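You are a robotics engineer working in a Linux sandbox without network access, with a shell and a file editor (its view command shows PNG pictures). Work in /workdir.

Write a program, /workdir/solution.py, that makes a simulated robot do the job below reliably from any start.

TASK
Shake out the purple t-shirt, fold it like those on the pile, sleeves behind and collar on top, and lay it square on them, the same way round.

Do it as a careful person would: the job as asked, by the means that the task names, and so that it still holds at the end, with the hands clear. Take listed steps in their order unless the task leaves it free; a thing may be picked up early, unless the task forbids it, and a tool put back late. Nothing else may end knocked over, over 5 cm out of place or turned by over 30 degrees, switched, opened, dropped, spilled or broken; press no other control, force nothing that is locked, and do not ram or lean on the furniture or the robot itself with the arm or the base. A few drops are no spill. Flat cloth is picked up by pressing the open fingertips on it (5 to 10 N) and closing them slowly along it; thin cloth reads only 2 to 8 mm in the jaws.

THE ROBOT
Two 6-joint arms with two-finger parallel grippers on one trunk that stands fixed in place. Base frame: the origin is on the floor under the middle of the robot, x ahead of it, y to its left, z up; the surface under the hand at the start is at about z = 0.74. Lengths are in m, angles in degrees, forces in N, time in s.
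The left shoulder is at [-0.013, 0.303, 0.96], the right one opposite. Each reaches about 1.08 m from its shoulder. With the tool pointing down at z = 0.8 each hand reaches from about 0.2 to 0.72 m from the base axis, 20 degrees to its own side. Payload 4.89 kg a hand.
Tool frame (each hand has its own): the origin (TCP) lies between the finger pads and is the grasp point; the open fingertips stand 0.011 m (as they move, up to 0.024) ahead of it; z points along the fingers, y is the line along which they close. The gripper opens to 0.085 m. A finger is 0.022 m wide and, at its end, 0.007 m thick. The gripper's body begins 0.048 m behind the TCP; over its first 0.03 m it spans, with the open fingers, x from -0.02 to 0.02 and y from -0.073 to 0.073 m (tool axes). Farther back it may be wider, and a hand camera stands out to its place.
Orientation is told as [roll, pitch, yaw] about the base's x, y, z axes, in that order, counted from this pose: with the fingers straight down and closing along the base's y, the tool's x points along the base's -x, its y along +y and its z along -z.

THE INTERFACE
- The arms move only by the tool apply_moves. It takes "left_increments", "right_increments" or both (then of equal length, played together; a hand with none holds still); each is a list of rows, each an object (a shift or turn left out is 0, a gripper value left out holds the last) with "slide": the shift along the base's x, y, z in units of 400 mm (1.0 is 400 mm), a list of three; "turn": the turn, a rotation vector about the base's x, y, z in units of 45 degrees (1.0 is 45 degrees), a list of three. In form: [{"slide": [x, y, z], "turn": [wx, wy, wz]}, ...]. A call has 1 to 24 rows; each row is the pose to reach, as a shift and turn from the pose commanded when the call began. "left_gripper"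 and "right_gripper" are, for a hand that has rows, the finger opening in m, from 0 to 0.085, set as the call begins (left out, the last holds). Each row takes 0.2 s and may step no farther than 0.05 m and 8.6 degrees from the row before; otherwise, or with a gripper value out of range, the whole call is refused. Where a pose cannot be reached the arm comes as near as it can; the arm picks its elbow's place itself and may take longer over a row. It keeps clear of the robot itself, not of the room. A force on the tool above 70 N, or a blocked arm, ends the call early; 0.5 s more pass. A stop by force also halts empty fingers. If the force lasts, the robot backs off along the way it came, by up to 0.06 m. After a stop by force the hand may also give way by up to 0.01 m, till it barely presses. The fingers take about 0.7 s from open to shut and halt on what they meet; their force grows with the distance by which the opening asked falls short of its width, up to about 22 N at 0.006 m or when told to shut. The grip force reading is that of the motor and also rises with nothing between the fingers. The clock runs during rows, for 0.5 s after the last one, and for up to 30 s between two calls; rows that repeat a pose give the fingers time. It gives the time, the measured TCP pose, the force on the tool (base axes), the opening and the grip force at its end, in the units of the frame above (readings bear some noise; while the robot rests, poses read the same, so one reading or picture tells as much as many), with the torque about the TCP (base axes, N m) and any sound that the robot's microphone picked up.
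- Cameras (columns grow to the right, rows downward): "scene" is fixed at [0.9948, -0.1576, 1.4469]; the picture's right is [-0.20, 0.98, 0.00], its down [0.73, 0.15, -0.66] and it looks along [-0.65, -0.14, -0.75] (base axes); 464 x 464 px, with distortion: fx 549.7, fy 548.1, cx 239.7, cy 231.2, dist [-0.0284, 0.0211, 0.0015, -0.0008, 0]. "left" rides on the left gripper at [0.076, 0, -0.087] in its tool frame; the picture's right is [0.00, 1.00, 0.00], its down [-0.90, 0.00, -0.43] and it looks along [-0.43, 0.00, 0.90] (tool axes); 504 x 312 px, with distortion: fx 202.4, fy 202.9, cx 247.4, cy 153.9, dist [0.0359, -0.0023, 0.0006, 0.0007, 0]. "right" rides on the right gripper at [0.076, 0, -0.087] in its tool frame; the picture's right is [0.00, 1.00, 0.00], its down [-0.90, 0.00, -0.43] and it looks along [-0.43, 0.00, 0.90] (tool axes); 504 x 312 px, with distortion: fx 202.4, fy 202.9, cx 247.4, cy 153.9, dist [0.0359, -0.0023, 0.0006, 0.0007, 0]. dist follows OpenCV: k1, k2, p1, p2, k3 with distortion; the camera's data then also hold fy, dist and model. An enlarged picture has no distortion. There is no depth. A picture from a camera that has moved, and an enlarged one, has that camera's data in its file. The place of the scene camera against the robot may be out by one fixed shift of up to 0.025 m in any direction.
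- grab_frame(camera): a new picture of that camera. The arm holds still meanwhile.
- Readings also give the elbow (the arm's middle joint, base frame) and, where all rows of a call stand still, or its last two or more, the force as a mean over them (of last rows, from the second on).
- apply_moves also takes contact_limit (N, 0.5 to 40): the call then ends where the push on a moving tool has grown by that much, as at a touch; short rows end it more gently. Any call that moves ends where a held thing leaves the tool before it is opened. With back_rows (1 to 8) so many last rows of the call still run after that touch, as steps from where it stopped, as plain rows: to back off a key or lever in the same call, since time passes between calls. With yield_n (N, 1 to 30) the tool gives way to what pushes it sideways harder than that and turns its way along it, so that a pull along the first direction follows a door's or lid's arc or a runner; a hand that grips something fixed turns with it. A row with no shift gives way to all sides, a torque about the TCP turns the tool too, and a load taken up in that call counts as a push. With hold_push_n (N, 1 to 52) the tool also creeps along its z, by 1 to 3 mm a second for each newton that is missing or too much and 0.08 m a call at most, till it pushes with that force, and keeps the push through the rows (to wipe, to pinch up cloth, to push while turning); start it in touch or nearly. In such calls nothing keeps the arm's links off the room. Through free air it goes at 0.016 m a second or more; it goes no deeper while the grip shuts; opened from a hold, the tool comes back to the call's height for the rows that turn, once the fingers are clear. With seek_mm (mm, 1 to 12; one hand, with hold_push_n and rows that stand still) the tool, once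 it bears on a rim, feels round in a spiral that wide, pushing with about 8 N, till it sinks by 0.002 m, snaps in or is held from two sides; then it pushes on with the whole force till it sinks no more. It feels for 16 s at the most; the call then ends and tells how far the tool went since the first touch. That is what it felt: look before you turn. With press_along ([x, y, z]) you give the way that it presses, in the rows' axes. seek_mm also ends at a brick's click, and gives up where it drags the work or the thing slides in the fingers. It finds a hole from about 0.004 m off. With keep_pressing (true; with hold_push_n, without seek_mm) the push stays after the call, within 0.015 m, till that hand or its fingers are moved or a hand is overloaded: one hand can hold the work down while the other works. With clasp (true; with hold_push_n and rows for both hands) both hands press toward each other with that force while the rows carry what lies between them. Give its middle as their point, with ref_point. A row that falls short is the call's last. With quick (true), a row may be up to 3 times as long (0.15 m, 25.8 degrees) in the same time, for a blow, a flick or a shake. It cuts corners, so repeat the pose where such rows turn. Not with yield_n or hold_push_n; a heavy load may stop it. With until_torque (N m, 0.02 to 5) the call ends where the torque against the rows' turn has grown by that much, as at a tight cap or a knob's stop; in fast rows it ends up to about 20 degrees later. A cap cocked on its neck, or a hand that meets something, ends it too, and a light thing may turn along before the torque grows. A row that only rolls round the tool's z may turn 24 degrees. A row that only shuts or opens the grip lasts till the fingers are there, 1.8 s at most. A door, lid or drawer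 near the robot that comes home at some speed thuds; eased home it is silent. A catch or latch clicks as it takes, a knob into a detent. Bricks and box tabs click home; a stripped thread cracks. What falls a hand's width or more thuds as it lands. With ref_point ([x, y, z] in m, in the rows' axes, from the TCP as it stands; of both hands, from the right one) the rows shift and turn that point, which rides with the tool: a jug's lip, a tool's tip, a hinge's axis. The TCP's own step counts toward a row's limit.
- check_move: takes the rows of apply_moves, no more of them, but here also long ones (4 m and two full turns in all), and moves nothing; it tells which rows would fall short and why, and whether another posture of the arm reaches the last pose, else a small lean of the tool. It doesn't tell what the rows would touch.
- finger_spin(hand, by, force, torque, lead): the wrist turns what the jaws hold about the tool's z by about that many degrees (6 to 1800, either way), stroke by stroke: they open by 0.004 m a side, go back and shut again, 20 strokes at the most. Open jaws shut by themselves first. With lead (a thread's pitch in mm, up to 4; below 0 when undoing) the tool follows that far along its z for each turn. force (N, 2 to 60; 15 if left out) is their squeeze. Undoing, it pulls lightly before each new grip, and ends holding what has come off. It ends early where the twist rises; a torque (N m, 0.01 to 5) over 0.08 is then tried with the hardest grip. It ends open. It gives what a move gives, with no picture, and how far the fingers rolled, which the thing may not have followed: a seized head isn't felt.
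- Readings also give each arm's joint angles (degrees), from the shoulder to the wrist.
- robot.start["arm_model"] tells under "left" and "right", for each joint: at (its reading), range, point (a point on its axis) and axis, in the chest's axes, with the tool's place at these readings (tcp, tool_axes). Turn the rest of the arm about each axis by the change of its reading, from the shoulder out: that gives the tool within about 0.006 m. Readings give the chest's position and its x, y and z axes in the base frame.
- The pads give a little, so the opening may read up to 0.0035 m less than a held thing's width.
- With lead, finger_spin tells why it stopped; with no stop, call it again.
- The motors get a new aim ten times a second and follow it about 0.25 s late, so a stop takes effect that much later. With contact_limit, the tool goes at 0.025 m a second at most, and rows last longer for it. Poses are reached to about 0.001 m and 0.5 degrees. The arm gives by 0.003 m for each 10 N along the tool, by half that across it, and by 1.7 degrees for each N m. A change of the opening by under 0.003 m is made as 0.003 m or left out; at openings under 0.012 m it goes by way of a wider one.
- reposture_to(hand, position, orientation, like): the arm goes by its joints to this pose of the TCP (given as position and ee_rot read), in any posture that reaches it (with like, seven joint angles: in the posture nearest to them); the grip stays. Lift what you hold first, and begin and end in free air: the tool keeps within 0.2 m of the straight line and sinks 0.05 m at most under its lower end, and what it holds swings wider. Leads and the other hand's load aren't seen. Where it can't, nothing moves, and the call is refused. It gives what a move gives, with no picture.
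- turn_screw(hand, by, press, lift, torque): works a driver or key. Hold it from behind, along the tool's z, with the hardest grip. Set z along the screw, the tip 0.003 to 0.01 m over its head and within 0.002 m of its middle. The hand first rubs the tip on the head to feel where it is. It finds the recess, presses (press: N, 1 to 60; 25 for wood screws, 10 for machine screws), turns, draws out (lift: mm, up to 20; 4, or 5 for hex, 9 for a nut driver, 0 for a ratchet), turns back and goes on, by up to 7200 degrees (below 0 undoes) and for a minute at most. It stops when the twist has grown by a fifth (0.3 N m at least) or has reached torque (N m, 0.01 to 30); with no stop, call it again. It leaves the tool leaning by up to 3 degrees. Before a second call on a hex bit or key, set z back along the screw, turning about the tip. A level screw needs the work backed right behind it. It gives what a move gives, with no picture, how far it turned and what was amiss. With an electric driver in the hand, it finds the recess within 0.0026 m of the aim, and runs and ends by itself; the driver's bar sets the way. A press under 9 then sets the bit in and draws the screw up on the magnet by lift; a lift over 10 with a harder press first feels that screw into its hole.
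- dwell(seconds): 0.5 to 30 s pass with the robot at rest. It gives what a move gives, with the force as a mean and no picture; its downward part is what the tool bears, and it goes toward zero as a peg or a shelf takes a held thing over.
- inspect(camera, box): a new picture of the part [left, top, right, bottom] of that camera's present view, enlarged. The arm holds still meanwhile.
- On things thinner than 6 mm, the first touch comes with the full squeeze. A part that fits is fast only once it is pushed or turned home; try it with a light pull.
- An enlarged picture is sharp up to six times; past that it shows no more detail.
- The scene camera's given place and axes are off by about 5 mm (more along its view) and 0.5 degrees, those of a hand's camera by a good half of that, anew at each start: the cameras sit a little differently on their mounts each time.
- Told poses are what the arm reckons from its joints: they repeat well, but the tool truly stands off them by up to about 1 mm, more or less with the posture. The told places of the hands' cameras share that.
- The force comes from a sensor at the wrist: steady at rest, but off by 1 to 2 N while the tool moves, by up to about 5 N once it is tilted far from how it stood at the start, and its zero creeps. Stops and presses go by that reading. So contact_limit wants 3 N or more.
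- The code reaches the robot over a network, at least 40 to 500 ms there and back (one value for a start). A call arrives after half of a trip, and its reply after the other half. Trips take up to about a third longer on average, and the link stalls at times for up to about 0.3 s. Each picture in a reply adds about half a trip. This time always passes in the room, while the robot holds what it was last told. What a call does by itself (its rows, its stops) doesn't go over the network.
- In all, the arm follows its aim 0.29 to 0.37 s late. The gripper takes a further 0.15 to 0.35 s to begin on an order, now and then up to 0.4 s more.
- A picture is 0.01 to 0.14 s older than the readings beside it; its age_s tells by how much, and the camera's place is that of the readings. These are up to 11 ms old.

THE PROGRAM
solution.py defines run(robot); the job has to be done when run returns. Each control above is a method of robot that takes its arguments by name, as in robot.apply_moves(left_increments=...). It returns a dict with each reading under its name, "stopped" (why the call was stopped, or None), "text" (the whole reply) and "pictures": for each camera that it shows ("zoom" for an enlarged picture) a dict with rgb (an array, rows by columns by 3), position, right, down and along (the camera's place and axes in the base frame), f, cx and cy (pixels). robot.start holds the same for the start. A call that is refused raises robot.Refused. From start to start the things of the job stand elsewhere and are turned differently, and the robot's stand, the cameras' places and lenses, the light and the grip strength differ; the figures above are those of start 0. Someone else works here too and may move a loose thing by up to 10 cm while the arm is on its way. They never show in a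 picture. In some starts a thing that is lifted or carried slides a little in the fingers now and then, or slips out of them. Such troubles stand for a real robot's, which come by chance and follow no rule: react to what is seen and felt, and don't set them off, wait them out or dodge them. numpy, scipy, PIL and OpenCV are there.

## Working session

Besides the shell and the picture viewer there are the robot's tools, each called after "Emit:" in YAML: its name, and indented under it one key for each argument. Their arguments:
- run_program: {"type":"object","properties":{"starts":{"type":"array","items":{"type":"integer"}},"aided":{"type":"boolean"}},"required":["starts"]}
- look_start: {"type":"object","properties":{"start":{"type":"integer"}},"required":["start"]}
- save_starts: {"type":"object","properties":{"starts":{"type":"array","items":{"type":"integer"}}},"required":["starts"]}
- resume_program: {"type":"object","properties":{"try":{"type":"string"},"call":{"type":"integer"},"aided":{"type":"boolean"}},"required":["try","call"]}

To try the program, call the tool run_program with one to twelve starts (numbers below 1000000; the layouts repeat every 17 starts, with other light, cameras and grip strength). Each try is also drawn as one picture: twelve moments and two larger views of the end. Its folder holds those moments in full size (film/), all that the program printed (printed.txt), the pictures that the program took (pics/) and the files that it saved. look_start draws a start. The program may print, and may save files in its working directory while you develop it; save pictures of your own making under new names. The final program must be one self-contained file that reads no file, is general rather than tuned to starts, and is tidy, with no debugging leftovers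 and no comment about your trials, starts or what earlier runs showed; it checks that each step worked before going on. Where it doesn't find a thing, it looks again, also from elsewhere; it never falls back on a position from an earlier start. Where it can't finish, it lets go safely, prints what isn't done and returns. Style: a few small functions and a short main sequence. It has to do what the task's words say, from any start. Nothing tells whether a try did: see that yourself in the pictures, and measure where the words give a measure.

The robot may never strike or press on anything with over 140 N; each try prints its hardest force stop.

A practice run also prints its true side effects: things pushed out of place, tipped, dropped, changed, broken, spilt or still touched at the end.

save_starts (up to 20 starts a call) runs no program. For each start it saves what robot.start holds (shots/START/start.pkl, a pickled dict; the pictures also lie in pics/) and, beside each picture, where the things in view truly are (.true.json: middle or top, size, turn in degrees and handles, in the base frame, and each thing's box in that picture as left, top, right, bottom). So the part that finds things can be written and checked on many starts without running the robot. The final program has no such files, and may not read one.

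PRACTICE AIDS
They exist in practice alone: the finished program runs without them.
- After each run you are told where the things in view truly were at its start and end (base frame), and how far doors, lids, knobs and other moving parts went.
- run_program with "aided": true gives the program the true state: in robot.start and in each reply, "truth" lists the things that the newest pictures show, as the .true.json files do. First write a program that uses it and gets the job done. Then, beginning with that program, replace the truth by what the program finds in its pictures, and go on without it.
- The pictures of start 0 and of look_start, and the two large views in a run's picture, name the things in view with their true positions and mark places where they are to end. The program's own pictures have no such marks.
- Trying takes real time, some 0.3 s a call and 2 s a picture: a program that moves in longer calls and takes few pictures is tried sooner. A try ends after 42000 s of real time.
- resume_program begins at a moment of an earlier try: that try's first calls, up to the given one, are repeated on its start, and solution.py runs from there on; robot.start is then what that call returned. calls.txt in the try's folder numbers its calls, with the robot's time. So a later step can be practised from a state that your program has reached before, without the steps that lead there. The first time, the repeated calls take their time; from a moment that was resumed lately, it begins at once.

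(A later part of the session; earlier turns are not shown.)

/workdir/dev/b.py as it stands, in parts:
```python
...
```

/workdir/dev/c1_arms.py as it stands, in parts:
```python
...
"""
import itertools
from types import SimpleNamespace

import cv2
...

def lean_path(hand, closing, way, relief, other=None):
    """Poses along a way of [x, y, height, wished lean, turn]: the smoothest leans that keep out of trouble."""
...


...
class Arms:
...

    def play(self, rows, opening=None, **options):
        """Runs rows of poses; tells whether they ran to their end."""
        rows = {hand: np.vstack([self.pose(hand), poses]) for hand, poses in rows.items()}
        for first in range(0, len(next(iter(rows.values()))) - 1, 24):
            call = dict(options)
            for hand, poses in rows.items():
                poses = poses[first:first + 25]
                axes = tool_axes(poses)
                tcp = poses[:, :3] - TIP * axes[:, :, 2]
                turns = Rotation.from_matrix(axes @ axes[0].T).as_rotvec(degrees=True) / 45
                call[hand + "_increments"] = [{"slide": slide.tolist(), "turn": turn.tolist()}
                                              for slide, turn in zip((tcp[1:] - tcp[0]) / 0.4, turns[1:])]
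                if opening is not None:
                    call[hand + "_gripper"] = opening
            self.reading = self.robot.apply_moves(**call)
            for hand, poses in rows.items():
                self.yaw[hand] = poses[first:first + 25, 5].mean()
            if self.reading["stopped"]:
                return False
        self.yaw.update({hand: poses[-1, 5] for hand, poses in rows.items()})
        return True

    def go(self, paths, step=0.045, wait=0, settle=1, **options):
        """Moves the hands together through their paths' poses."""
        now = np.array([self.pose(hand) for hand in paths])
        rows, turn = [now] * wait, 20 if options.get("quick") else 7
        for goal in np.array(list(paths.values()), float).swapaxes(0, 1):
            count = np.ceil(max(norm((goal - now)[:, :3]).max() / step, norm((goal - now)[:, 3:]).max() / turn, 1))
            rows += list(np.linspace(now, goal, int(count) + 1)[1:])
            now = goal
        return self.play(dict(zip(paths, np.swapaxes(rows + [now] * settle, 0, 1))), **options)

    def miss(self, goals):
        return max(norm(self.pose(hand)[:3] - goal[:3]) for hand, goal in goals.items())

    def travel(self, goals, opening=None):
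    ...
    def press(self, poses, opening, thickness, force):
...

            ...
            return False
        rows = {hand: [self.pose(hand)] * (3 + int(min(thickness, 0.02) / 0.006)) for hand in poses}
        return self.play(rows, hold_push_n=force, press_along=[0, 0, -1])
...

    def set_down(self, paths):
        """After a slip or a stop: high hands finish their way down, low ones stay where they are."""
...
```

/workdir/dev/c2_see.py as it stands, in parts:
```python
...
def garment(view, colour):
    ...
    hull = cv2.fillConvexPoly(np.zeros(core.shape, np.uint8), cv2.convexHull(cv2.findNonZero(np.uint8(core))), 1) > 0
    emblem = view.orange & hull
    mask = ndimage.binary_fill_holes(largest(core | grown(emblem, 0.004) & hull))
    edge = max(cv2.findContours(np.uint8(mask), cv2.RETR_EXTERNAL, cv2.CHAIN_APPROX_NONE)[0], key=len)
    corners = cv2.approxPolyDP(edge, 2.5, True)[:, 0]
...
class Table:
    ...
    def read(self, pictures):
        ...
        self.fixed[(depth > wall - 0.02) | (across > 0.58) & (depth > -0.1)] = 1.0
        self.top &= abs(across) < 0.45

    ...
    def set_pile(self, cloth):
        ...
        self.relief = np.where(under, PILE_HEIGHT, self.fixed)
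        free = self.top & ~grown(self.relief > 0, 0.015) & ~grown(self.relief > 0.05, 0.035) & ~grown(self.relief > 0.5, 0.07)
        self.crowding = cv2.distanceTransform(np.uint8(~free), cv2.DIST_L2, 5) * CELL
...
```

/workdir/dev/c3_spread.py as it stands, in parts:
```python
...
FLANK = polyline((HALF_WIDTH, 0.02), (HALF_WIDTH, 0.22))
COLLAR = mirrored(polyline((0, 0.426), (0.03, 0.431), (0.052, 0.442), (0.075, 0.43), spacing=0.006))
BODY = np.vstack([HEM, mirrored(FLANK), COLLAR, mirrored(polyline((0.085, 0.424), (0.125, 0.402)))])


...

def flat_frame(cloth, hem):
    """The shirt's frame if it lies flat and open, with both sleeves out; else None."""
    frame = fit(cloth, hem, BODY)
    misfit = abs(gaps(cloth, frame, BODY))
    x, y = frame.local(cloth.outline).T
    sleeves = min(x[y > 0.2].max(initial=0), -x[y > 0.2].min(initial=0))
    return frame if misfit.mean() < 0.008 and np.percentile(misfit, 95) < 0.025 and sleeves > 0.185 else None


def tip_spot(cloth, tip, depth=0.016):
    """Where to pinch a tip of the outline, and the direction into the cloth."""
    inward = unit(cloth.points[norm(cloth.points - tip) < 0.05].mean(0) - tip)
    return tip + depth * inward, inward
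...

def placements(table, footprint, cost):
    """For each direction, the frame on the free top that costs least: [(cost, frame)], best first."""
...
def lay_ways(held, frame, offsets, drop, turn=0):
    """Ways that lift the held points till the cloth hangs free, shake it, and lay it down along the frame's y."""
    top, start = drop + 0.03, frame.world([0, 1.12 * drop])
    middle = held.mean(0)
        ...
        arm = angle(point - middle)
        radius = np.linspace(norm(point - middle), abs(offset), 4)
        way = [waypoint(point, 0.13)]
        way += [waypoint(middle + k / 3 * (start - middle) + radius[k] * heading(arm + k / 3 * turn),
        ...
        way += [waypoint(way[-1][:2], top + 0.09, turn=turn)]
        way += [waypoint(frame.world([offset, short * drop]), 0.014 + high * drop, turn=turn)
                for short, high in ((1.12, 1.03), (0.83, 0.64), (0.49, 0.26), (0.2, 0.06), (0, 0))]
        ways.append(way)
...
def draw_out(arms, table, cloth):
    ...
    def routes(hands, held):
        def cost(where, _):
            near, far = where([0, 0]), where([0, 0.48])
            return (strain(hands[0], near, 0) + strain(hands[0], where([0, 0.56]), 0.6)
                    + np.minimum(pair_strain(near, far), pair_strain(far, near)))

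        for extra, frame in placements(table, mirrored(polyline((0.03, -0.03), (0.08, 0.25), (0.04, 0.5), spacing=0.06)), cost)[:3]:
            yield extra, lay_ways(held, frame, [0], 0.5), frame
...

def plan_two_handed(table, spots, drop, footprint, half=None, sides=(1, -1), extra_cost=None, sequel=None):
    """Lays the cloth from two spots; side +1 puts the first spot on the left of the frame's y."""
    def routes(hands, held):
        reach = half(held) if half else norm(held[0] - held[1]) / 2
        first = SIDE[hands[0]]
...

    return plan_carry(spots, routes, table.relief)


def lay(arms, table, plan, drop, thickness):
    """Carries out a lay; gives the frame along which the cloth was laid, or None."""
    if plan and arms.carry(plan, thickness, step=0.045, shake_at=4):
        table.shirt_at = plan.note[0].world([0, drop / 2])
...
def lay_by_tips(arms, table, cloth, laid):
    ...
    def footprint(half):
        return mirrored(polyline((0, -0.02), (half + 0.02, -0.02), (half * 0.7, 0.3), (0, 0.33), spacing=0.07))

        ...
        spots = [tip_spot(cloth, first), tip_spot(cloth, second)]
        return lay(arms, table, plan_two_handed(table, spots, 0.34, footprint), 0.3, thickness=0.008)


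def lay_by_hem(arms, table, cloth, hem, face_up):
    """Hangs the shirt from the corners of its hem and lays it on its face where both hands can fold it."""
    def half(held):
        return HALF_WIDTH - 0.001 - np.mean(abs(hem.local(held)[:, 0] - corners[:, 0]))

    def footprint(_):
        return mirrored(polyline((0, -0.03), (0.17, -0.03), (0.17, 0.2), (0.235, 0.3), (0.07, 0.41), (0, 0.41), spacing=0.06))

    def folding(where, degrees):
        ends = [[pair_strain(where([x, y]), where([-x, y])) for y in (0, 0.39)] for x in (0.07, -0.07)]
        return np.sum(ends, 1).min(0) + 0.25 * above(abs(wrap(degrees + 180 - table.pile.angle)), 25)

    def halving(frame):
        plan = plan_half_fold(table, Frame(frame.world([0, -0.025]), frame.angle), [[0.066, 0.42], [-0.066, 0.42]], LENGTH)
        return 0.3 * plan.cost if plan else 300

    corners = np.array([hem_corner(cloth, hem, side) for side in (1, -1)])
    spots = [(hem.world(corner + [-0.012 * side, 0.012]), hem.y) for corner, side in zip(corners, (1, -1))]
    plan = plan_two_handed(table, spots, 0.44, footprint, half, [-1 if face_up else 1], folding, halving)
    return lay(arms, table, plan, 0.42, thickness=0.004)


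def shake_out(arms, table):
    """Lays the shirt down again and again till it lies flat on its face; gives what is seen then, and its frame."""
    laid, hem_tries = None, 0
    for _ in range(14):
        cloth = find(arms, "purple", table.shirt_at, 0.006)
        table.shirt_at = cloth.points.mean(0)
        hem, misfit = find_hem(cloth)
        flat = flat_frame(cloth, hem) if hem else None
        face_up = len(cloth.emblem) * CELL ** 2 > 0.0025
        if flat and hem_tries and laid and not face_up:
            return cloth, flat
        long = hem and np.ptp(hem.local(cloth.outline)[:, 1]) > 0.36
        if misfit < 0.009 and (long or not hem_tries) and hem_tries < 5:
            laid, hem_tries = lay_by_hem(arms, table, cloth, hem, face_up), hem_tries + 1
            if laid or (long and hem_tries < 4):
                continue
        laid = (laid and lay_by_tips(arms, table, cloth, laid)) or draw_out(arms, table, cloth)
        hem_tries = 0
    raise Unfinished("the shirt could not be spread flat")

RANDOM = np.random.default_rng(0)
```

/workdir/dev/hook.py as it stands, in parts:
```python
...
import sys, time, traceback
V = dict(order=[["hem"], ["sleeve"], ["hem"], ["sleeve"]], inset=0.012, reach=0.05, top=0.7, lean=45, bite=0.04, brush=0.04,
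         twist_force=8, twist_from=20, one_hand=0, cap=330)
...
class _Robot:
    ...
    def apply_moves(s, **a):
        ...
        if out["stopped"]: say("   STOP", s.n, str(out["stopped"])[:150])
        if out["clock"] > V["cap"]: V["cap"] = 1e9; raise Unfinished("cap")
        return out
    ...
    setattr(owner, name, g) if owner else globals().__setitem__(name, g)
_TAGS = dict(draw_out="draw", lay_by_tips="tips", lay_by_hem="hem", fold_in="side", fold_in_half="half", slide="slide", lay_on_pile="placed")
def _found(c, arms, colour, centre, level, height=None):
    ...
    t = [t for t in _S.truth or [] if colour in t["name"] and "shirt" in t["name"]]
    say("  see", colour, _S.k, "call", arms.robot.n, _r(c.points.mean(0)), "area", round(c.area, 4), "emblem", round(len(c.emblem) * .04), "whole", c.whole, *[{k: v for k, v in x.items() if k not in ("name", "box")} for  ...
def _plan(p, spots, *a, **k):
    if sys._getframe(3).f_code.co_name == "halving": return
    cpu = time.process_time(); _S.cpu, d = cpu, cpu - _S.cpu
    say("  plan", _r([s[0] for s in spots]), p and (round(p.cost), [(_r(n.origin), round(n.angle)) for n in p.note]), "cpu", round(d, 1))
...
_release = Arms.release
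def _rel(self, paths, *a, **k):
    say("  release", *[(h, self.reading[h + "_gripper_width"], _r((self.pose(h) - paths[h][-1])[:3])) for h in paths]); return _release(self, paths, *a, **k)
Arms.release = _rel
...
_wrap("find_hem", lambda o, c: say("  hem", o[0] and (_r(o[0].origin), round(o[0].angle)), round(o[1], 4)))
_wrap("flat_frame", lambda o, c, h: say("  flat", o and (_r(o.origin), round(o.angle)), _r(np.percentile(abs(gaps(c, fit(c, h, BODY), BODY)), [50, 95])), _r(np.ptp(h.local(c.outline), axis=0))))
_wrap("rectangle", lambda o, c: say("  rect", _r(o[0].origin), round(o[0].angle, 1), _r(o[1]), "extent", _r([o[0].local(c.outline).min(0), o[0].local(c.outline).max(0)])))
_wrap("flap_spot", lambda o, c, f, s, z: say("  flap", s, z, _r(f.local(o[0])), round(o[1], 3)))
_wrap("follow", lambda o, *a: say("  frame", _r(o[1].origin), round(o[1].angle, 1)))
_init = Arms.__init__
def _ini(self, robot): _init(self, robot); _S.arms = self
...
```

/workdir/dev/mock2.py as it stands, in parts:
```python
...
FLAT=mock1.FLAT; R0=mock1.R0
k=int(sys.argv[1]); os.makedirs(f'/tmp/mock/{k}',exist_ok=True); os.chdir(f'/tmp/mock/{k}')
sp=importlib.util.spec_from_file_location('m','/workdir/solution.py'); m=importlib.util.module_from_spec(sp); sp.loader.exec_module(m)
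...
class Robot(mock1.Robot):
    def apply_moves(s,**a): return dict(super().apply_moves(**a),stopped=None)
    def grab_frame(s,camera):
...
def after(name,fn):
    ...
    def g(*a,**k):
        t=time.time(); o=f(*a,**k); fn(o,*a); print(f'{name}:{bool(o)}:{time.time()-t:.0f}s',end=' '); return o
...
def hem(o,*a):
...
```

View /workdir/v/a.png

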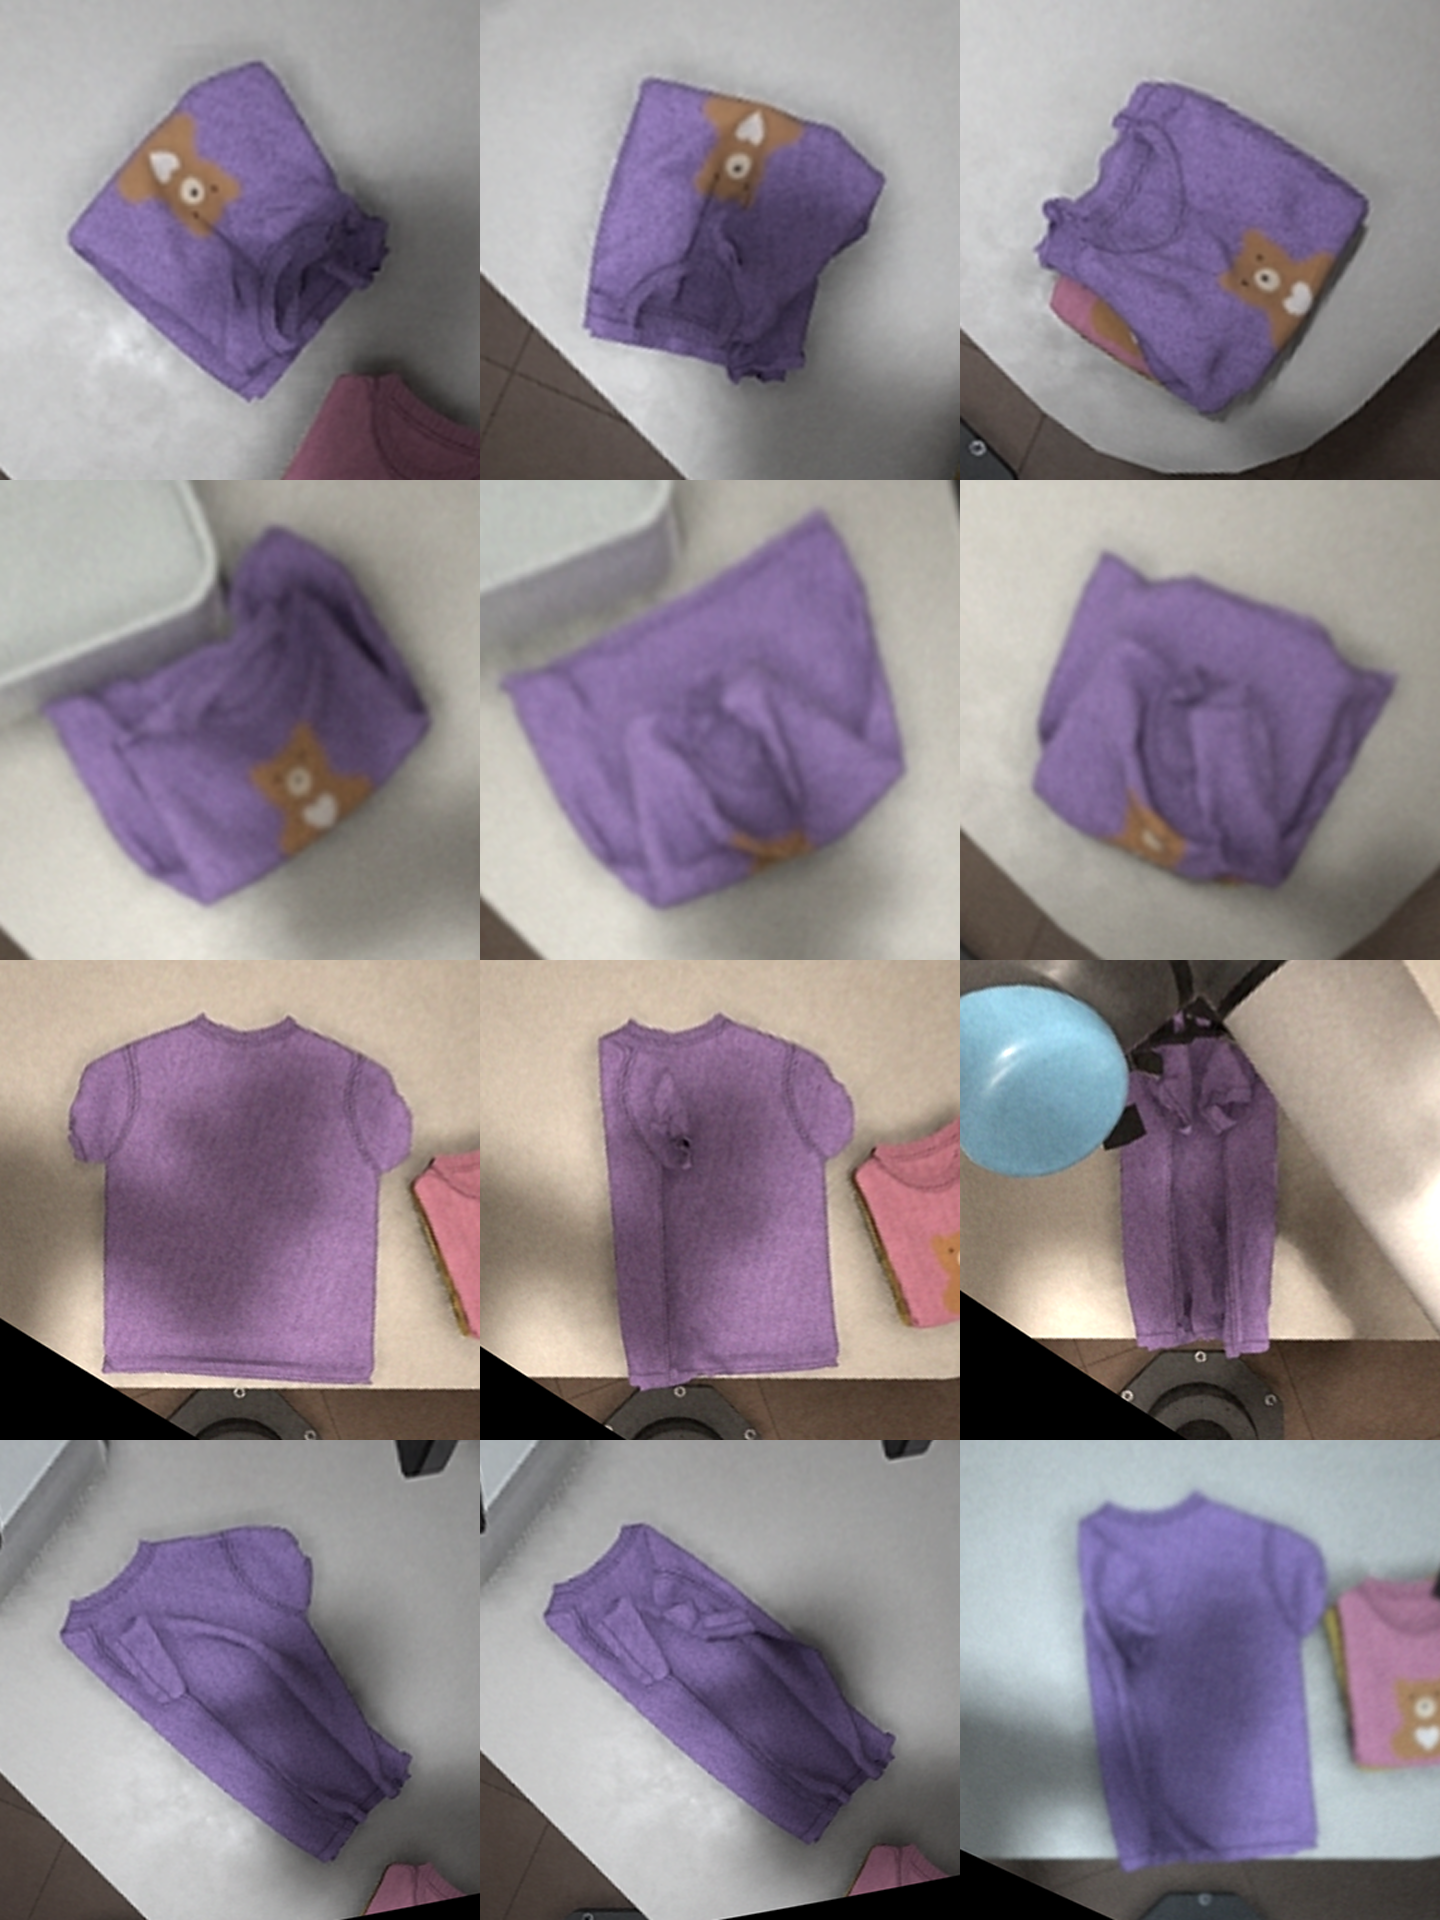

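```bash
cd /workdir; python3 - <<'EOF'
p='/workdir/dev/c1_arms.py'; s=open(p).read()
s=s.replace("import itertools\n","import itertools\nimport re\n")
s=s.replace('''def lean_path(''','''def within_reach(hand, poses):
    poses = np.array(poses, float)
    poses[:, :2] -= 1.2 * above(arm_at(hand, poses)[1], 0.807)[:, None] * unit(poses[:, :2] - BASE[hand][:2])
    return poses


def lean_path(''')
a=s.index("    def play("); b=s.index("    def miss(")
s=s[:a]+'''    def play(self, rows, opening=None, **options):
        """One call with rows of poses, the first being the present one; gives the number of rows that ran."""
        for hand, poses in rows.items():
            axes = tool_axes(poses)
            tcp = poses[:, :3] - TIP * axes[:, :, 2]
            turns = Rotation.from_matrix(axes @ axes[0].T).as_rotvec(degrees=True) / 45
            options[hand + "_increments"] = [{"slide": slide.tolist(), "turn": turn.tolist()}
                                             for slide, turn in zip((tcp[1:] - tcp[0]) / 0.4, turns[1:])]
            if opening is not None:
                options[hand + "_gripper"] = opening
        self.reading = self.robot.apply_moves(**options)
        short = re.search(r"(?:as the arm can:|stopped in) row (\\d+)", self.reading["text"])
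        done = min(int(short[1]), len(poses) - 1) if short else len(poses) - 1
        self.yaw.update({hand: poses[done, 5] for hand, poses in rows.items()})
        return done

    def go(self, paths, step=0.045, wait=0, settle=1, **options):
        """Moves the hands together through their paths' poses; tells whether nothing stopped them."""
        goals = np.array([within_reach(hand, path) for hand, path in paths.items()]).swapaxes(0, 1)
        goals, turn = list(goals) + [goals[-1]] * settle, 20 if options.get("quick") else 7
        for _ in range(8):
            rows, reached = [np.array([self.pose(hand) for hand in paths])] * (1 + wait), []
            for goal in goals:
                change = goal - rows[-1]
                count = np.ceil(max(norm(change[:, :3]).max() / step, norm(change[:, 3:]).max() / turn, 1))
                rows += list(np.linspace(rows[-1], goal, int(count) + 1)[1:])
                reached.append(len(rows) - 1)
            done = self.play(dict(zip(paths, np.swapaxes(rows[:25], 0, 1))), **options)
            skipped = done < len(rows[1:25])
            goals, wait = [goal for goal, row in zip(goals, reached) if row > done][skipped and done not in reached:], 0
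            if self.reading["stopped"] or not goals:
                break
        return not self.reading["stopped"]

'''+s[b:]
a=s.index("        rows = {hand: [self.pose(hand)] * (3"); b=s.index("    def set_down(")
s=s[:a]+'''        return self.go({hand: [self.pose(hand)] for hand in poses}, settle=2 + int(min(thickness, 0.02) / 0.006),
                       hold_push_n=force, press_along=[0, 0, -1])

    def pinch(self, plan, thickness, force):
        if not self.press({hand: path[0] for hand, path in plan.paths.items()}, plan.bite, thickness, force):
            return False
        paths = {hand: self.pose(hand) + np.outer([0.5, 1], np.r_[pinch.shift, 0, 0, 0, 0])
                 for hand, pinch in plan.pinches.items()}
        self.go(paths, opening=0, hold_push_n=force, press_along=[0, 0, -1])
        return self.holding(paths)

    def release(self, plan, stroke):
        """Opens the fingers and rises, first stroking the pinched fold flat along their closing line."""
        paths = {}
        for hand, path in plan.paths.items():
            along = heading(plan.pinches[hand].closing + path[-1, 5] - path[0, 5])
            paths[hand] = self.pose(hand) + [np.r_[stroke * along, rise, 0, 0, 0] for rise in (0.006, 0.08)]
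        self.go(paths, step=0.03, wait=2, settle=0, opening=0.03)

    def carry(self, plan, thickness=0.0, force=7, stroke=0.0, shake_at=None):
        """Pinches, follows the plan and lets go; tells whether the cloth was held all the way."""
        def follow(index, **options):
            return self.go({hand: path[index] for hand, path in plan.paths.items()}, **options)

        if plan is None:
            return False
        held = self.pinch(plan, thickness, force)
        if held and shake_at:
            held = (follow(slice(1, shake_at + 1), settle=0)
                    and follow(shake_at + np.array([1, 1, 0, 0, 1, 1, 0, 0]), step=0.14, settle=0, quick=True)
                    and follow(slice(shake_at + 2, None)))
        elif held:
            held = follow(slice(1, None), step=0.035)
        if not held and max(self.pose(hand)[2] for hand in plan.paths) > 0.17:
            follow(slice(-2, None))
        self.release(plan, stroke * held)
        return held
'''
open(p,'w').write(s)

p='/workdir/dev/c2_see.py'; s=open(p).read()
s=s.replace('''    mask = ndimage.binary_fill_holes(largest(core | grown(emblem, 0.004) & hull))
''','''    mask = core | grown(emblem, 0.012) & ~grown(~grown(core | emblem, 0.012), 0.012)
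    mask = ndimage.binary_fill_holes(largest(mask))
''')
s=s.replace("    emblem = view.orange & hull\n","    emblem = view.orange & grown(hull, 0.006)\n")
s=s.replace("self.top &= abs(across) < 0.45","self.top &= (abs(across) < 0.45) & (depth > 0.025)")
s=s.replace("free = self.top & ~grown(self.relief > 0, 0.015) &","free = self.top & ~grown(self.relief > 0, 0.025) &")
open(p,'w').write(s)

p='/workdir/dev/c3_spread.py'; s=open(p).read()
a=s.index("def flat_frame"); b=s.index("def tip_spot")
s=s[:a]+'''def flat_frame(cloth, hem):
    """The shirt's frame if it lies flat and open, with both sleeves out; else None. The hem may be turned a little."""
    x, y = hem.local(cloth.outline).T
    short = LENGTH - y[abs(x) < 0.08].max()
    body = np.vstack([mirrored(FLANK[:-3]), HEM, SHOULDERS - [0, short]])
    frame = fit(cloth, hem, body)
    misfit = abs(gaps(cloth, frame, body))
    sleeves = min(x[y > 0.2].max(initial=0), -x[y > 0.2].min(initial=0))
    return frame if abs(short) < 0.045 and misfit.mean() < 0.006 and np.percentile(misfit, 95) < 0.018 and sleeves > 0.175 else None


'''+s[b:]
s=s.replace('''COLLAR = mirrored(polyline((0, 0.426), (0.03, 0.431), (0.052, 0.442), (0.075, 0.43), spacing=0.006))
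BODY = np.vstack([HEM, mirrored(FLANK), COLLAR, mirrored(polyline((0.085, 0.424), (0.125, 0.402)))])
''','''SHOULDERS = mirrored(polyline((0, 0.43), (0.03, 0.435), (0.052, 0.445), (0.075, 0.433), (0.125, 0.406), spacing=0.008))
''')
s=s.replace('''def placements(''','''def either_way(first, second):
    return np.minimum(pair_strain(first, second), pair_strain(second, first))


def placements(''')
s=s.replace("top, start = drop + 0.03, frame.world([0, 1.12 * drop])","top, start = drop + 0.03, frame.world([0, 1.08 * drop])")
s=s.replace("radius = np.linspace(norm(point - middle), abs(offset), 4)","radius = np.linspace(0.95 * norm(point - middle), 0.92 * abs(offset), 4)")
s=s.replace("way = [waypoint(point, 0.13)]","way = [waypoint(middle + radius[0] * heading(arm), 0.13)]")
s=s.replace('''        way += [waypoint(frame.world([offset, short * drop]), 0.014 + high * drop, turn=turn)
                for short, high in ((1.12, 1.03), (0.83, 0.64), (0.49, 0.26), (0.2, 0.06), (0, 0))]''','''        way += [waypoint(frame.world([taut * offset, short * drop]), 0.012 + high * drop, turn=turn)
                for short, high, taut in ((1.08, 1.03, 0.94), (0.82, 0.64, 0.97), (0.49, 0.26, 0.98), (0.2, 0.06, 1), (0, 0, 1))]''')
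s=s.replace("1.12 * drop","1.08 * drop")
s=s.replace('''            return (strain(hands[0], near, 0) + strain(hands[0], where([0, 0.56]), 0.6)
                    + np.minimum(pair_strain(near, far), pair_strain(far, near)))

        for extra, frame in placements(table, mirrored(polyline((0.03, -0.03), (0.08, 0.25), (0.04, 0.5), spacing=0.06)), cost)[:3]:''','''            inland = table.frame.local(where([0, 0.3]))[:, 1]
            return strain(hands[0], near, 0) + strain(hands[0], where([0, 0.54]), 0.6) + either_way(near, far) + 2000 * above(0.19, inland)

        for extra, frame in placements(table, mirrored(polyline((0.03, -0.02), (0.11, 0.25), (0.08, 0.48), spacing=0.06)), cost)[:3]:''')
s=s.replace("def plan_two_handed(table, spots, drop, footprint, half=None, sides=(1, -1), extra_cost=None, sequel=None):","def plan_two_handed(table, spots, drop, footprint, half=None, sides=(1, -1), extra_cost=None, sequel=None, bite=0.04):")
s=s.replace("reach = half(held) if half else norm(held[0] - held[1]) / 2","reach = half(held) if half else 0.49 * norm(held[0] - held[1])")
s=s.replace("    return plan_carry(spots, routes, table.relief)\n","    return plan_carry(spots, routes, table.relief, bite)\n")
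s=s.replace("def lay(arms, table, plan, drop, thickness):","def lay(arms, table, plan, drop, thickness, stroke=0.0):")
s=s.replace("arms.carry(plan, thickness, step=0.045, shake_at=4)","arms.carry(plan, thickness, stroke=stroke, shake_at=4)")
s=s.replace("(half + 0.02, -0.02), (half * 0.7, 0.3), (0, 0.33)","(half + 0.02, -0.02), (half * 0.8, 0.33), (0, 0.36)")
s=s.replace("0.3, thickness=0.008)","0.3, thickness=0.008, stroke=-0.03)")
a=s.index("def lay_by_hem"); b=s.index("RANDOM = ")
s=s[:a]+'''def lay_by_hem(arms, table, cloth, hem, face_up):
    """Hangs the shirt from the corners of its hem and lays it on its face where both hands can fold it."""
    def half(held):
        return HALF_WIDTH - 0.002 - np.mean(abs(hem.local(held)[:, 0] - corners[:, 0]))

    def footprint(_):
        return mirrored(polyline((0, -0.025), (0.175, -0.025), (0.175, 0.2), (0.225, 0.32), (0.07, 0.425), (0, 0.425), spacing=0.06))

    def folding(where, degrees):
        halving = np.min([sum(pair_strain(where([x, y]), where([-x, y])) for y in (0, 0.39)) for x in (0.07, -0.07)], 0)
        sides = sum(np.minimum(either_way(where([0.15 * side, 0]), where([0.21 * side, 0.32])), 30) for side in (1, -1))
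        return halving + sides + V["turn_cost"] * above(abs(wrap(degrees + 180 - table.pile.angle)), 25)

    def sequel(laid):
        frame = Frame(laid.world([0, -0.015]), laid.angle)
        halving = plan_half_fold(table, frame, [[0.066, 0.42], [-0.066, 0.42]])
        sides = [plan_side_fold(table, frame, side, [[0.149, 0.012], [0.205, 0.32]]) for side in (1, -1)]
        return (0.3 * halving.cost if halving else 400) + sum(min(0.3 * plan.cost, 100) if plan else 100 for plan in sides)

    corners = np.array([hem_corner(cloth, hem, side) for side in (1, -1)])
    inward = unit(np.array(V["hem_in"], float))
    spots = [(hem.world(corner + np.multiply(V["hem_inset"], [-side, 1])), hem.world(inward * [-side, 1]) - hem.origin)
             for corner, side in zip(corners, (1, -1))]
    plan = plan_two_handed(table, spots, 0.44, footprint, half, [-1 if face_up else 1], folding, sequel, V["hem_bite"])
    return lay(arms, table, plan, 0.42, thickness=0.004, stroke=V["hem_stroke"] * (1 if face_up and not inward[0] else -1))


def shake_out(arms, table):
    """Lays the shirt down again and again till it lies flat on its face; gives what is seen then, and its frame."""
    laid, history = None, []
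    for _ in range(16):
        cloth = find(arms, "purple", table.shirt_at, 0.006)
        table.shirt_at = cloth.points.mean(0)
        hem, misfit = find_hem(cloth)
        flat = flat_frame(cloth, hem) if misfit < 0.009 else None
        face_up = len(cloth.emblem) * CELL ** 2 > 0.0025
        if flat and not face_up and history[-1:] == ["hem"]:
            return cloth, flat
        tangled = history[-1:] == ["tips"] and cloth.area < 0.055 or history[-3:] == ["tips"] * 3
        if misfit < 0.009 and (flat or history[-2:] != ["hem"] * 2) and history[-4:] != ["hem"] * 4:
            step, laid = "hem", lay_by_hem(arms, table, cloth, hem, face_up)
        elif laid and not tangled:
            step, laid = "tips", lay_by_tips(arms, table, cloth, laid)
        else:
            step, laid = "draw", draw_out(arms, table, cloth)
        history.append(step)
    raise Unfinished("the shirt could not be spread flat")


'''+s[b:]
open(p,'w').write(s)
EOF
cat > dev/c4_fold.py <<'EOF'


# ---------------------------------------------------------------- folding

FOLD_LINE = 0.092


def arc(start, end, top, height, lean):
    """A way that turns cloth over from one point to another."""
    return [waypoint(start + k * (end - start), 0.004 + k * height + top * (1 - abs(2 * k - 1) ** 1.5),
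                     k * lean * unit(end - start)) for k in np.arange(1, 7) / 6]


def follow(arms, cloth, frame, side):
    """Looks at the shirt again and finds its frame by the part of the outline that was left alone."""
    still = frame.local(cloth.outline[::4])
    still = still[side * still[:, 0] < 0.04]
    now = find(arms, "purple", frame.world([0, LENGTH / 2]), 0.008)
    shifts = [0, now.points.mean(0) - cloth.points.mean(0)]
    frames = [fit(now, Frame(frame.origin + shift, frame.angle), still) for shift in shifts]
    frame = min(frames, key=lambda found: abs(gaps(now, found, still)).mean())
    if abs(gaps(now, frame, still)).mean() > 0.008:
        raise Spoiled("the shirt slid out of shape")
    return now, frame


def flap_spot(cloth, frame, side, zone):
    """Where to take hold of a side's hem corner or sleeve, and how far that part sticks out over the fold line."""
    points = frame.local(cloth.outline) * [side, 1]
    points = points[points[:, 1] < 0.14] if zone == "hem" else points[points[:, 1] >= 0.22]
    excess = points[:, 0].max() - FOLD_LINE
    if zone == "hem":
        points = points[points[:, 0] > FOLD_LINE + 0.5 * excess] if excess > 0 else points
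        return points[np.argmax(points @ [1, -0.7])] + [-0.012, 0.012], excess
    return points[points[:, 0] > FOLD_LINE + excess - 0.012].mean(0) - [0.012, 0], excess


def plan_side_fold(table, frame, side, spots):
    """Turns the cloth at these spots, given as if on the left side, over that side's fold line."""
    def routes(hands, held):
        ways = []
        for point, (x, y) in zip(held, frame.local(held) * [side, 1]):
            goal = [side * min(2 * FOLD_LINE + 0.01 - x, 0.055 if len(spots) == 2 else V["reach"]), y if y > 0.15 else 0.012]
            top = max(0.7 * (x - FOLD_LINE), 0.03 if len(spots) == 2 else V["top"])
            ways.append(arc(point, frame.world(goal), top, 0.022 if y > 0.15 else 0.012, 45))
        yield 0, ways

    return plan_carry([(frame.world([side * x, y]), -side * frame.x) for x, y in spots], routes, table.relief)


def fold_sides(arms, table, cloth, frame):
    """Folds both sides with their sleeves onto the back; gives what is seen then, and the frame."""
    for side in sorted((1, -1), key=lambda side: V["near_first"] * side * frame.x @ table.frame.y):
        for zones in V["order"]:
            spots, excesses = zip(*[flap_spot(cloth, frame, side, zone) for zone in zones])
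            plan = plan_side_fold(table, frame, side, spots) if min(excesses) > 0.02 else None
            if plan:
                arms.carry(plan, stroke=0.04)
                cloth, frame = follow(arms, cloth, frame, side)
    return cloth, frame


def plan_half_fold(table, frame, spots):
    def routes(hands, held):
        yield 0, [arc(point, frame.world([x, y - V["half_travel"]]), 0.12, V["half_z"], 40) for point, (x, y) in zip(held, frame.local(held))]

    return plan_carry([(frame.world(spot), -frame.y) for spot in spots], routes, table.relief, V["half_bite"])


def fold_in_half(arms, table, cloth, frame):
    """Brings the shoulders over to the hem, so that the collar and the print face up."""
    for depth in V["half_depth"] + np.array([0, 0.007, 0.015]):
        frame = fit(cloth, frame, np.vstack([HEM * 0.4, mirrored(polyline((FOLD_LINE, 0.04), (FOLD_LINE, 0.38)))]))
        x, y = frame.local(cloth.points).T
        spots = [[place, y[abs(x - place) < 0.008].max() - depth] for place in (V["half_x"], -V["half_x"])]
        held = arms.carry(plan_half_fold(table, frame, spots), thickness=0.006, force=9, stroke=V["half_stroke"])
        cloth = find(arms, "purple", frame.world([0, LENGTH / (4 if held else 2)]), 0.014)
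        length = np.ptp(frame.local(cloth.outline)[:, 1])
        if length < 0.27:
            return cloth
        if length < np.ptp(y) - 0.03:
            break
    raise Spoiled("the shirt could not be folded in half")


# ---------------------------------------------------------------- laying it on the pile

def plan_move(table, package, goal, spots, inward, pull):
    """Draws the folded shirt by spots on one edge to the goal; pull: (distance left, height) at the way's end."""
    def routes(hands, held):
        start, back = goal.world(pull[0][0] * inward), goal.world(inward) - goal.origin
        least = wrap(goal.angle - package.angle)
        for turn in [least] + [least - 360 * np.sign(least)] * int(abs(least) > 130):
            ways = []
            for local in package.local(held):
                way = [waypoint(package.world(local), 0.06)]
                way += [waypoint(Frame(package.origin + k * (start - package.origin), package.angle + k * turn).world(local),
                                 min(0.09 + 0.06 * k, pull[0][1]), turn=k * turn) for k in (0.2, 0.4, 0.6, 0.8, 1)]
                way += [waypoint(goal.world(local + short * inward), height, -40 * back * (1 - short / pull[1][0] * 0.7), turn)
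                        for short, height in pull[1:]]
                ways.append(way)
            yield abs(turn) / 4, ways

    return plan_carry([(package.world(spot), package.world(way_in) - package.origin) for spot, way_in in spots], routes, table.relief)


def plan_staging(table, package, size):
    """Takes the folded shirt to a place beside the pile where it lies the same way round and both hands reach it."""
    frame = Frame([0, 0], table.pile.angle)
    crowding = at(table.crowding, table.spots[:, None] + frame.world(mirrored([[0.1, 0.12], [0.1, 0], [0.1, -0.12]])))
    cost = 3000 * crowding.max(1) + 100 * norm(table.spots - table.pile.world([0.3, 0]))
    cost += pair_strain(*(table.spots + frame.world([-0.08, y]) for y in (-0.09, 0.09)))
    goal, plans = Frame(table.spots[cost.argmin()], frame.angle), []
    for inward in np.array([[1.0, 0], [-1, 0], [0, 1]]):
        along = left_of(inward) * (size / 2 - 0.028)
        spots = [(end * along - inward * (size / 2 - 0.013), inward) for end in (1, -1)]
        plans.append(plan_move(table, package, goal, spots, inward, [(0.11, 0.11), (0.06, 0.07), (0.025, 0.04), (0, 0.025)]))
    return min(filter(None, plans), key=lambda plan: plan.cost, default=None), goal


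def plan_stacking(table, package, size):
    """Draws the folded shirt by its right edge onto the pile."""
    (right, near), across, along = -size / 2, np.array([1.0, 0]), np.array([0, 1.0])
    pull = [(0.225, 0.12), (0.11, 0.125), (0.04, 0.10), (0, 0.075)]
    collar_end = [right + 0.013, -near - 0.035], across
    for fold_end in [([right + 0.013, near + 0.025], across)] + [([right + x, near + 0.013], along) for x in (0.04, 0.07, 0.1)]:
        plan = plan_move(table, package, table.pile, [fold_end, collar_end], across, pull)
        if plan and (fold_end[1] is across or abs(wrap(package.angle - table.pile.angle)) < 20):
            return plan


def stack(arms, table, cloth):
    for _ in range(4):
        package, size = rectangle(cloth)
        table.find_pile(arms)
        plan = plan_stacking(table, package, size)
        if plan and arms.carry(plan, thickness=0.014, force=12, stroke=-V["stack_stroke"]):
            return find(arms, "purple", table.pile.origin, PILE_HEIGHT + 0.014)
        if plan is None:
            plan, package = plan_staging(table, package, size)
            arms.carry(plan, thickness=0.014, force=12, stroke=-V["stack_stroke"])
        cloth = find(arms, "purple", package.origin, 0.014)
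    raise Spoiled("the folded shirt could not be taken to the pile")


def run(robot):
    arms = Arms(robot)
    try:
        table = Table(arms)
        cloth, frame = shake_out(arms, table)
        cloth, frame = fold_sides(arms, table, cloth, frame)
        cloth = fold_in_half(arms, table, cloth, frame)
        rectangle(stack(arms, table, cloth))
    except Unfinished as reason:
        print("Not done:", reason)
    arms.travel({}, opening=0.085)
EOF
python3 - <<'EOF'
p='/workdir/dev/hook.py'; s=open(p).read()
a=s.index("V = dict("); b=s.index("_log = ")
s=s[:a]+'''V = dict(order=[["hem", "sleeve"], ["sleeve"], ["hem"], ["sleeve"], ["hem"]], reach=0.045, top=0.06, near_first=1, turn_cost=0.25,
         hem_in=[1, 0], hem_inset=[0.012, 0.012], hem_bite=0.04, hem_stroke=0.03, half_travel=0.39, half_z=0.038, half_bite=0.04,
         half_depth=0.015, half_x=0.066, half_stroke=0.04, stack_stroke=0.03, cap=400)
'''+s[b:]
s=s.replace('''        if out["clock"] > V''','''        for l in out.get("text", "").split("\\n"):
            if "as far as" in l or "short" in l: say("   SHORT", s.n, l[:220])
        f = max(np.linalg.norm(out[h + "_ft_force"]) for h in SIDE)
        if f > 20: say("   FORCE", s.n, round(f))
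        if out["clock"] > V''')
s=s.replace('''fold_in="side", fold_in_half="half", slide="slide", lay_on_pile="placed")''','''fold_sides="side", fold_in_half="half", plan_staging="staged", plan_stacking="placed")''')
s=s.replace('''    if sys._getframe(3).f_code.co_name == "halving": return
''','''    if any(f.name == "sequel" for f in traceback.extract_stack()): return
''')
s=s.replace('''def _rel(self, paths, *a, **k):
    say("  release", *[(h, self.reading[h + "_gripper_width"], _r((self.pose(h) - paths[h][-1])[:3])) for h in paths]); return _release(self, paths, *a, **k)''','''def _rel(self, plan, *a, **k):
    say("  release", *[(h, self.reading[h + "_gripper_width"], _r((self.pose(h) - p[-1])[:3])) for h, p in plan.paths.items()]); return _release(self, plan, *a, **k)''')
s=s.replace('''_r(np.percentile(abs(gaps(c, fit(c, h, BODY), BODY)), [50, 95])), ''','')
s=s.replace('''say("  flap", s, z, _r(f.local(o[0])), round(o[1], 3))''','''o[1] > .02 and say("  flap", s, z, _r(o[0]), round(o[1], 3))''')
s=s.replace('''*[{k: v for k, v in x.items() if k not in ("name", "box")} for x in t[:1]])''','''*[{k: v for k, v in x.items() if k not in ("name", "box")} for x in t[:1]])
    if colour == "purple" and _S.tag in ("placed", "staged", "half"):
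        cv2.imwrite(f"w{_S.k:02d}_{_S.tag}.png", _ortho(_S.pic, _S.table.pile.origin if _S.tag == "placed" else c.points.mean(0), level, .18, .0008, _S.table.pile.angle))''')
s=s.replace("_init = Arms.__init__",'''_wrap("set_pile", lambda o, t, c: setattr(_S, "table", t), Table)
_init = Arms.__init__''')
open(p,'w').write(s)
p='/workdir/dev/mock2.py'; s=open(p).read()
s=s.replace("stopped=None)","stopped=None,text='')").replace("f'/tmp/mock/{k}'","f'/tmp/mock/{k}{\"u\"*(len(sys.argv)>2)}'")
a=s.index("def side("); b=s.index("r=Robot(")
s=s[:a]+'''after('draw_out',drawn); after('lay_by_tips',tips); after('lay_by_hem',hem)
_c=m.Arms.carry; _ps=m.plan_staging
def ps(*a): o=_ps(*a); W['goal']=o[1]; return o
m.plan_staging=ps
def carry(s,plan,*a,**k):
    o=_c(s,plan,*a,**k); t=m._S.tag
    if t in('side','half','staged','placed'): print(t,plan and (''.join(h[0] for h in plan.paths),round(plan.cost))+((round(list(plan.paths.values())[0][-1,5]-list(plan.paths.values())[0][0,5]),[int(m.norm(p[-1,3:5])) for p in plan.paths.values()]) if t in('staged','placed') else ()),end=' ')
    if o and t=='side':
        q=np.vstack([np.linspace(a,b,6) for a,b in zip(W['poly'],np.roll(W['poly'],-1,0))]) if len(W['poly'])<20 else W['poly']
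        for p in plan.pinches.values():
            x,y=W['frame'].local(p.spot); side=np.sign(x); z=(q[:,1]<.17) if y<.16 else q[:,1]>=.17; q[z&(side*q[:,0]>.092),0]=side*.092
        W['poly']=q
    if o and t=='half': W.update(frame=m.Frame(W['frame'].world([0,.1]),W['frame'].angle+180),poly=RECT,bear=np.zeros(2))
    if o and t=='staged': W.update(frame=W['goal'])
    if o and t=='placed': W.update(frame=PILE)
    return o
m.Arms.carry=carry
'''+s[b:]
s=s.replace("W.update(frame=m.Frame(o.world([0,-.03]),o.angle),poly=FLAT.copy()","W.update(frame=m.Frame(o.world([0,-.015]),o.angle),poly=FLAT*[1,1]-np.outer(FLAT[:,0]*(abs(FLAT[:,0])>.22),[.1,0])")
s=s.replace("print(f'{name}:{bool(o)}:{time.time()-t:.0f}s',end=' ')","(not o or time.time()-t>5) and print(f'{name}:{bool(o)}:{time.time()-t:.0f}s',end=' ')")
open(p,'w').write(s)
EOF
cat > dev/mocks.sh <<'EOF'
export OMP_NUM_THREADS=1; cd /workdir
(for k in "$@"; do python3 dev/mock2.py $k; done > /tmp/m1.txt 2>&1 ) & ( for k in "$@"; do python3 dev/mock2.py $k up; done > /tmp/m2.txt 2>&1); wait; cat /tmp/m1.txt /tmp/m2.txt | tr -d "'" | sort -n -s -k1,1
EOF
python3 dev/b.py; time bash dev/mocks.sh 0 1 2 3 4 5 6 7 8 10 13 16
```

```text
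[]
0 lay 90 [-0.25  0.25] lay_by_hem:True:9s side (rl, 255) side (r, 7) side (r, 7) half (lr, 153) placed (lr, 548, 74, [62, 32]) clock 190.7
0 lay -100 [0.17 0.28] lay_by_hem:True:9s side (rl, 325) side (r, 8) side (r, 9) half (rl, 245) staged (lr, 123, -98, [30, 30]) placed (lr, 400, -1, [56, 25]) clock 212.6
1 lay -170 [0.05 0.45] lay_by_hem:True:26s side (lr, 19) side (lr, 26) half (rl, 143) placed (rl, 410, -43, [33, 30]) clock 188.2
1 lay -170 [0.05 0.45] lay_by_hem:True:23s side (lr, 19) side (lr, 26) half (rl, 143) placed (rl, 410, -43, [33, 30]) clock 182.7
2 lay -90 [0.2  0.26] lay_by_hem:True:10s side (lr, 177) side (r, 7) side (r, 13) half (rl, 185) staged (rl, 258, -87, [30, 42]) placed (lr, 797, -2, [63, 49]) clock 212.9
2 lay 90 [-0.24  0.28] lay_by_hem:True:9s side (rl, 235) side (r, 7) side (r, 12) half (lr, 155) placed (lr, 479, 90, [59, 24]) clock 189.1
3 lay -180 [-0.08  0.43] lay_by_hem:True:24s side (rl, 221) side (lr, 83) half (rl, 141) staged (rl, 30, -28, [34, 38]) placed (lr, 63, 2, [30, 48]) clock 215.3
3 lay 160 [-0.14  0.45] lay_by_hem:True:21s side (rl, 153) side (lr, 179) half (rl, 131) staged (rl, 25, -10, [30, 32]) placed (lr, 63, 2, [30, 48]) clock 206.8
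4 lay 90 [-0.22  0.23] lay_by_hem:True:9s side (rl, 235) side (r, 7) side (r, 26) half (lr, 146) staged (rl, 115, 101, [30, 33]) placed (lr, 404, -1, [59, 16]) clock 213.2
4 lay -110 [0.2  0.29] lay_by_hem:True:8s side (rl, 273) side (r, 12) side (r, 11) half (rl, 179) staged (rl, 77, -60, [34, 32]) placed (lr, 404, -1, [59, 16]) clock 209.5
5 lay -160 [0.07 0.45] lay_by_hem:True:29s side (lr, 13) side (lr, 13) half (rl, 113) placed (rl, 85, 0, [30, 18]) clock 186.5
5 lay 160 [-0.14  0.45] lay_by_hem:True:26s side (rl, 81) side (rl, 74) half (rl, 56) staged (rl, 32, 41, [33, 30]) placed (rl, 89, 0, [29, 18]) clock 212.8
6 lay 90 [-0.23  0.3 ] lay_by_hem:True:19s side (rl, 190) side (r, 7) side (r, 12) half (lr, 75) placed (lr, 352, 104, [42, 6]) clock 191.6
6 lay -140 [0.1  0.36] lay_by_hem:True:18s side (rl, 91) side (rl, 43) half (rl, 153) placed (lr, 428, -29, [49, 16]) clock 177.3
7 lay -170 [0.   0.44] lay_by_hem:True:22s side (lr, 23) side (lr, 31) half (rl, 234) placed (rl, 95, 4, [30, 13]) clock 189.2
7 lay -170 [0.   0.44] lay_by_hem:True:19s side (lr, 23) side (lr, 31) half (rl, 234) placed (rl, 95, 4, [30, 13]) clock 182.1
8 lay 80 [-0.23  0.19] lay_by_hem:True:9s side (lr, 146) side (r, 7) side (r, 7) half (lr, 137) placed (lr, 480, 120, [51, 36]) clock 190.9
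8 lay -120 [0.15 0.32] lay_by_hem:True:9s side (rl, 149) side (r, 8) side (r, 11) half (rl, 269) staged (rl, 37, -35, [30, 33]) placed (lr, 529, -4, [45, 48]) clock 209.8
10 lay -180 [-0.06  0.45] lay_by_hem:True:22s side (lr, 112) side (lr, 114) half (rl, 168) placed (rl, 318, 13, [30, 24]) clock 193.0
10 lay -180 [-0.06  0.45] lay_by_hem:True:20s side (lr, 112) side (lr, 114) half (rl, 168) placed (rl, 318, 13, [30, 24]) clock 184.5
13 lay 80 [-0.24  0.21] lay_by_hem:True:10s side (lr, 155) side (r, 7) side (r, 51) half (lr, 120) placed (lr, 467, 119, [42, 34]) clock 191.3
13 lay -110 [0.15 0.31] lay_by_hem:True:10s side (rl, 189) side (r, 17) side (r, 8) half (rl, 205) staged (rl, 45, -48, [33, 29]) placed (lr, 453, -4, [43, 32]) clock 209.7
16 lay 80 [-0.22  0.2 ] lay_by_hem:True:23s side (rl, 118) side (r, 6) side (r, 11) half (lr, 59) placed (lr, 359, 130, [30, 32]) clock 191.6
16 lay -80 [0.24 0.2 ] lay_by_hem:True:21s side (lr, 75) side (r, 7) side (r, 36) half (rl, 110) staged (rl, 139, -70, [21, 55]) placed (lr, 297, -2, [26, 13]) clock 212.0
real	5m46.977s
user	11m18.694s
sys	0m4.245s
```

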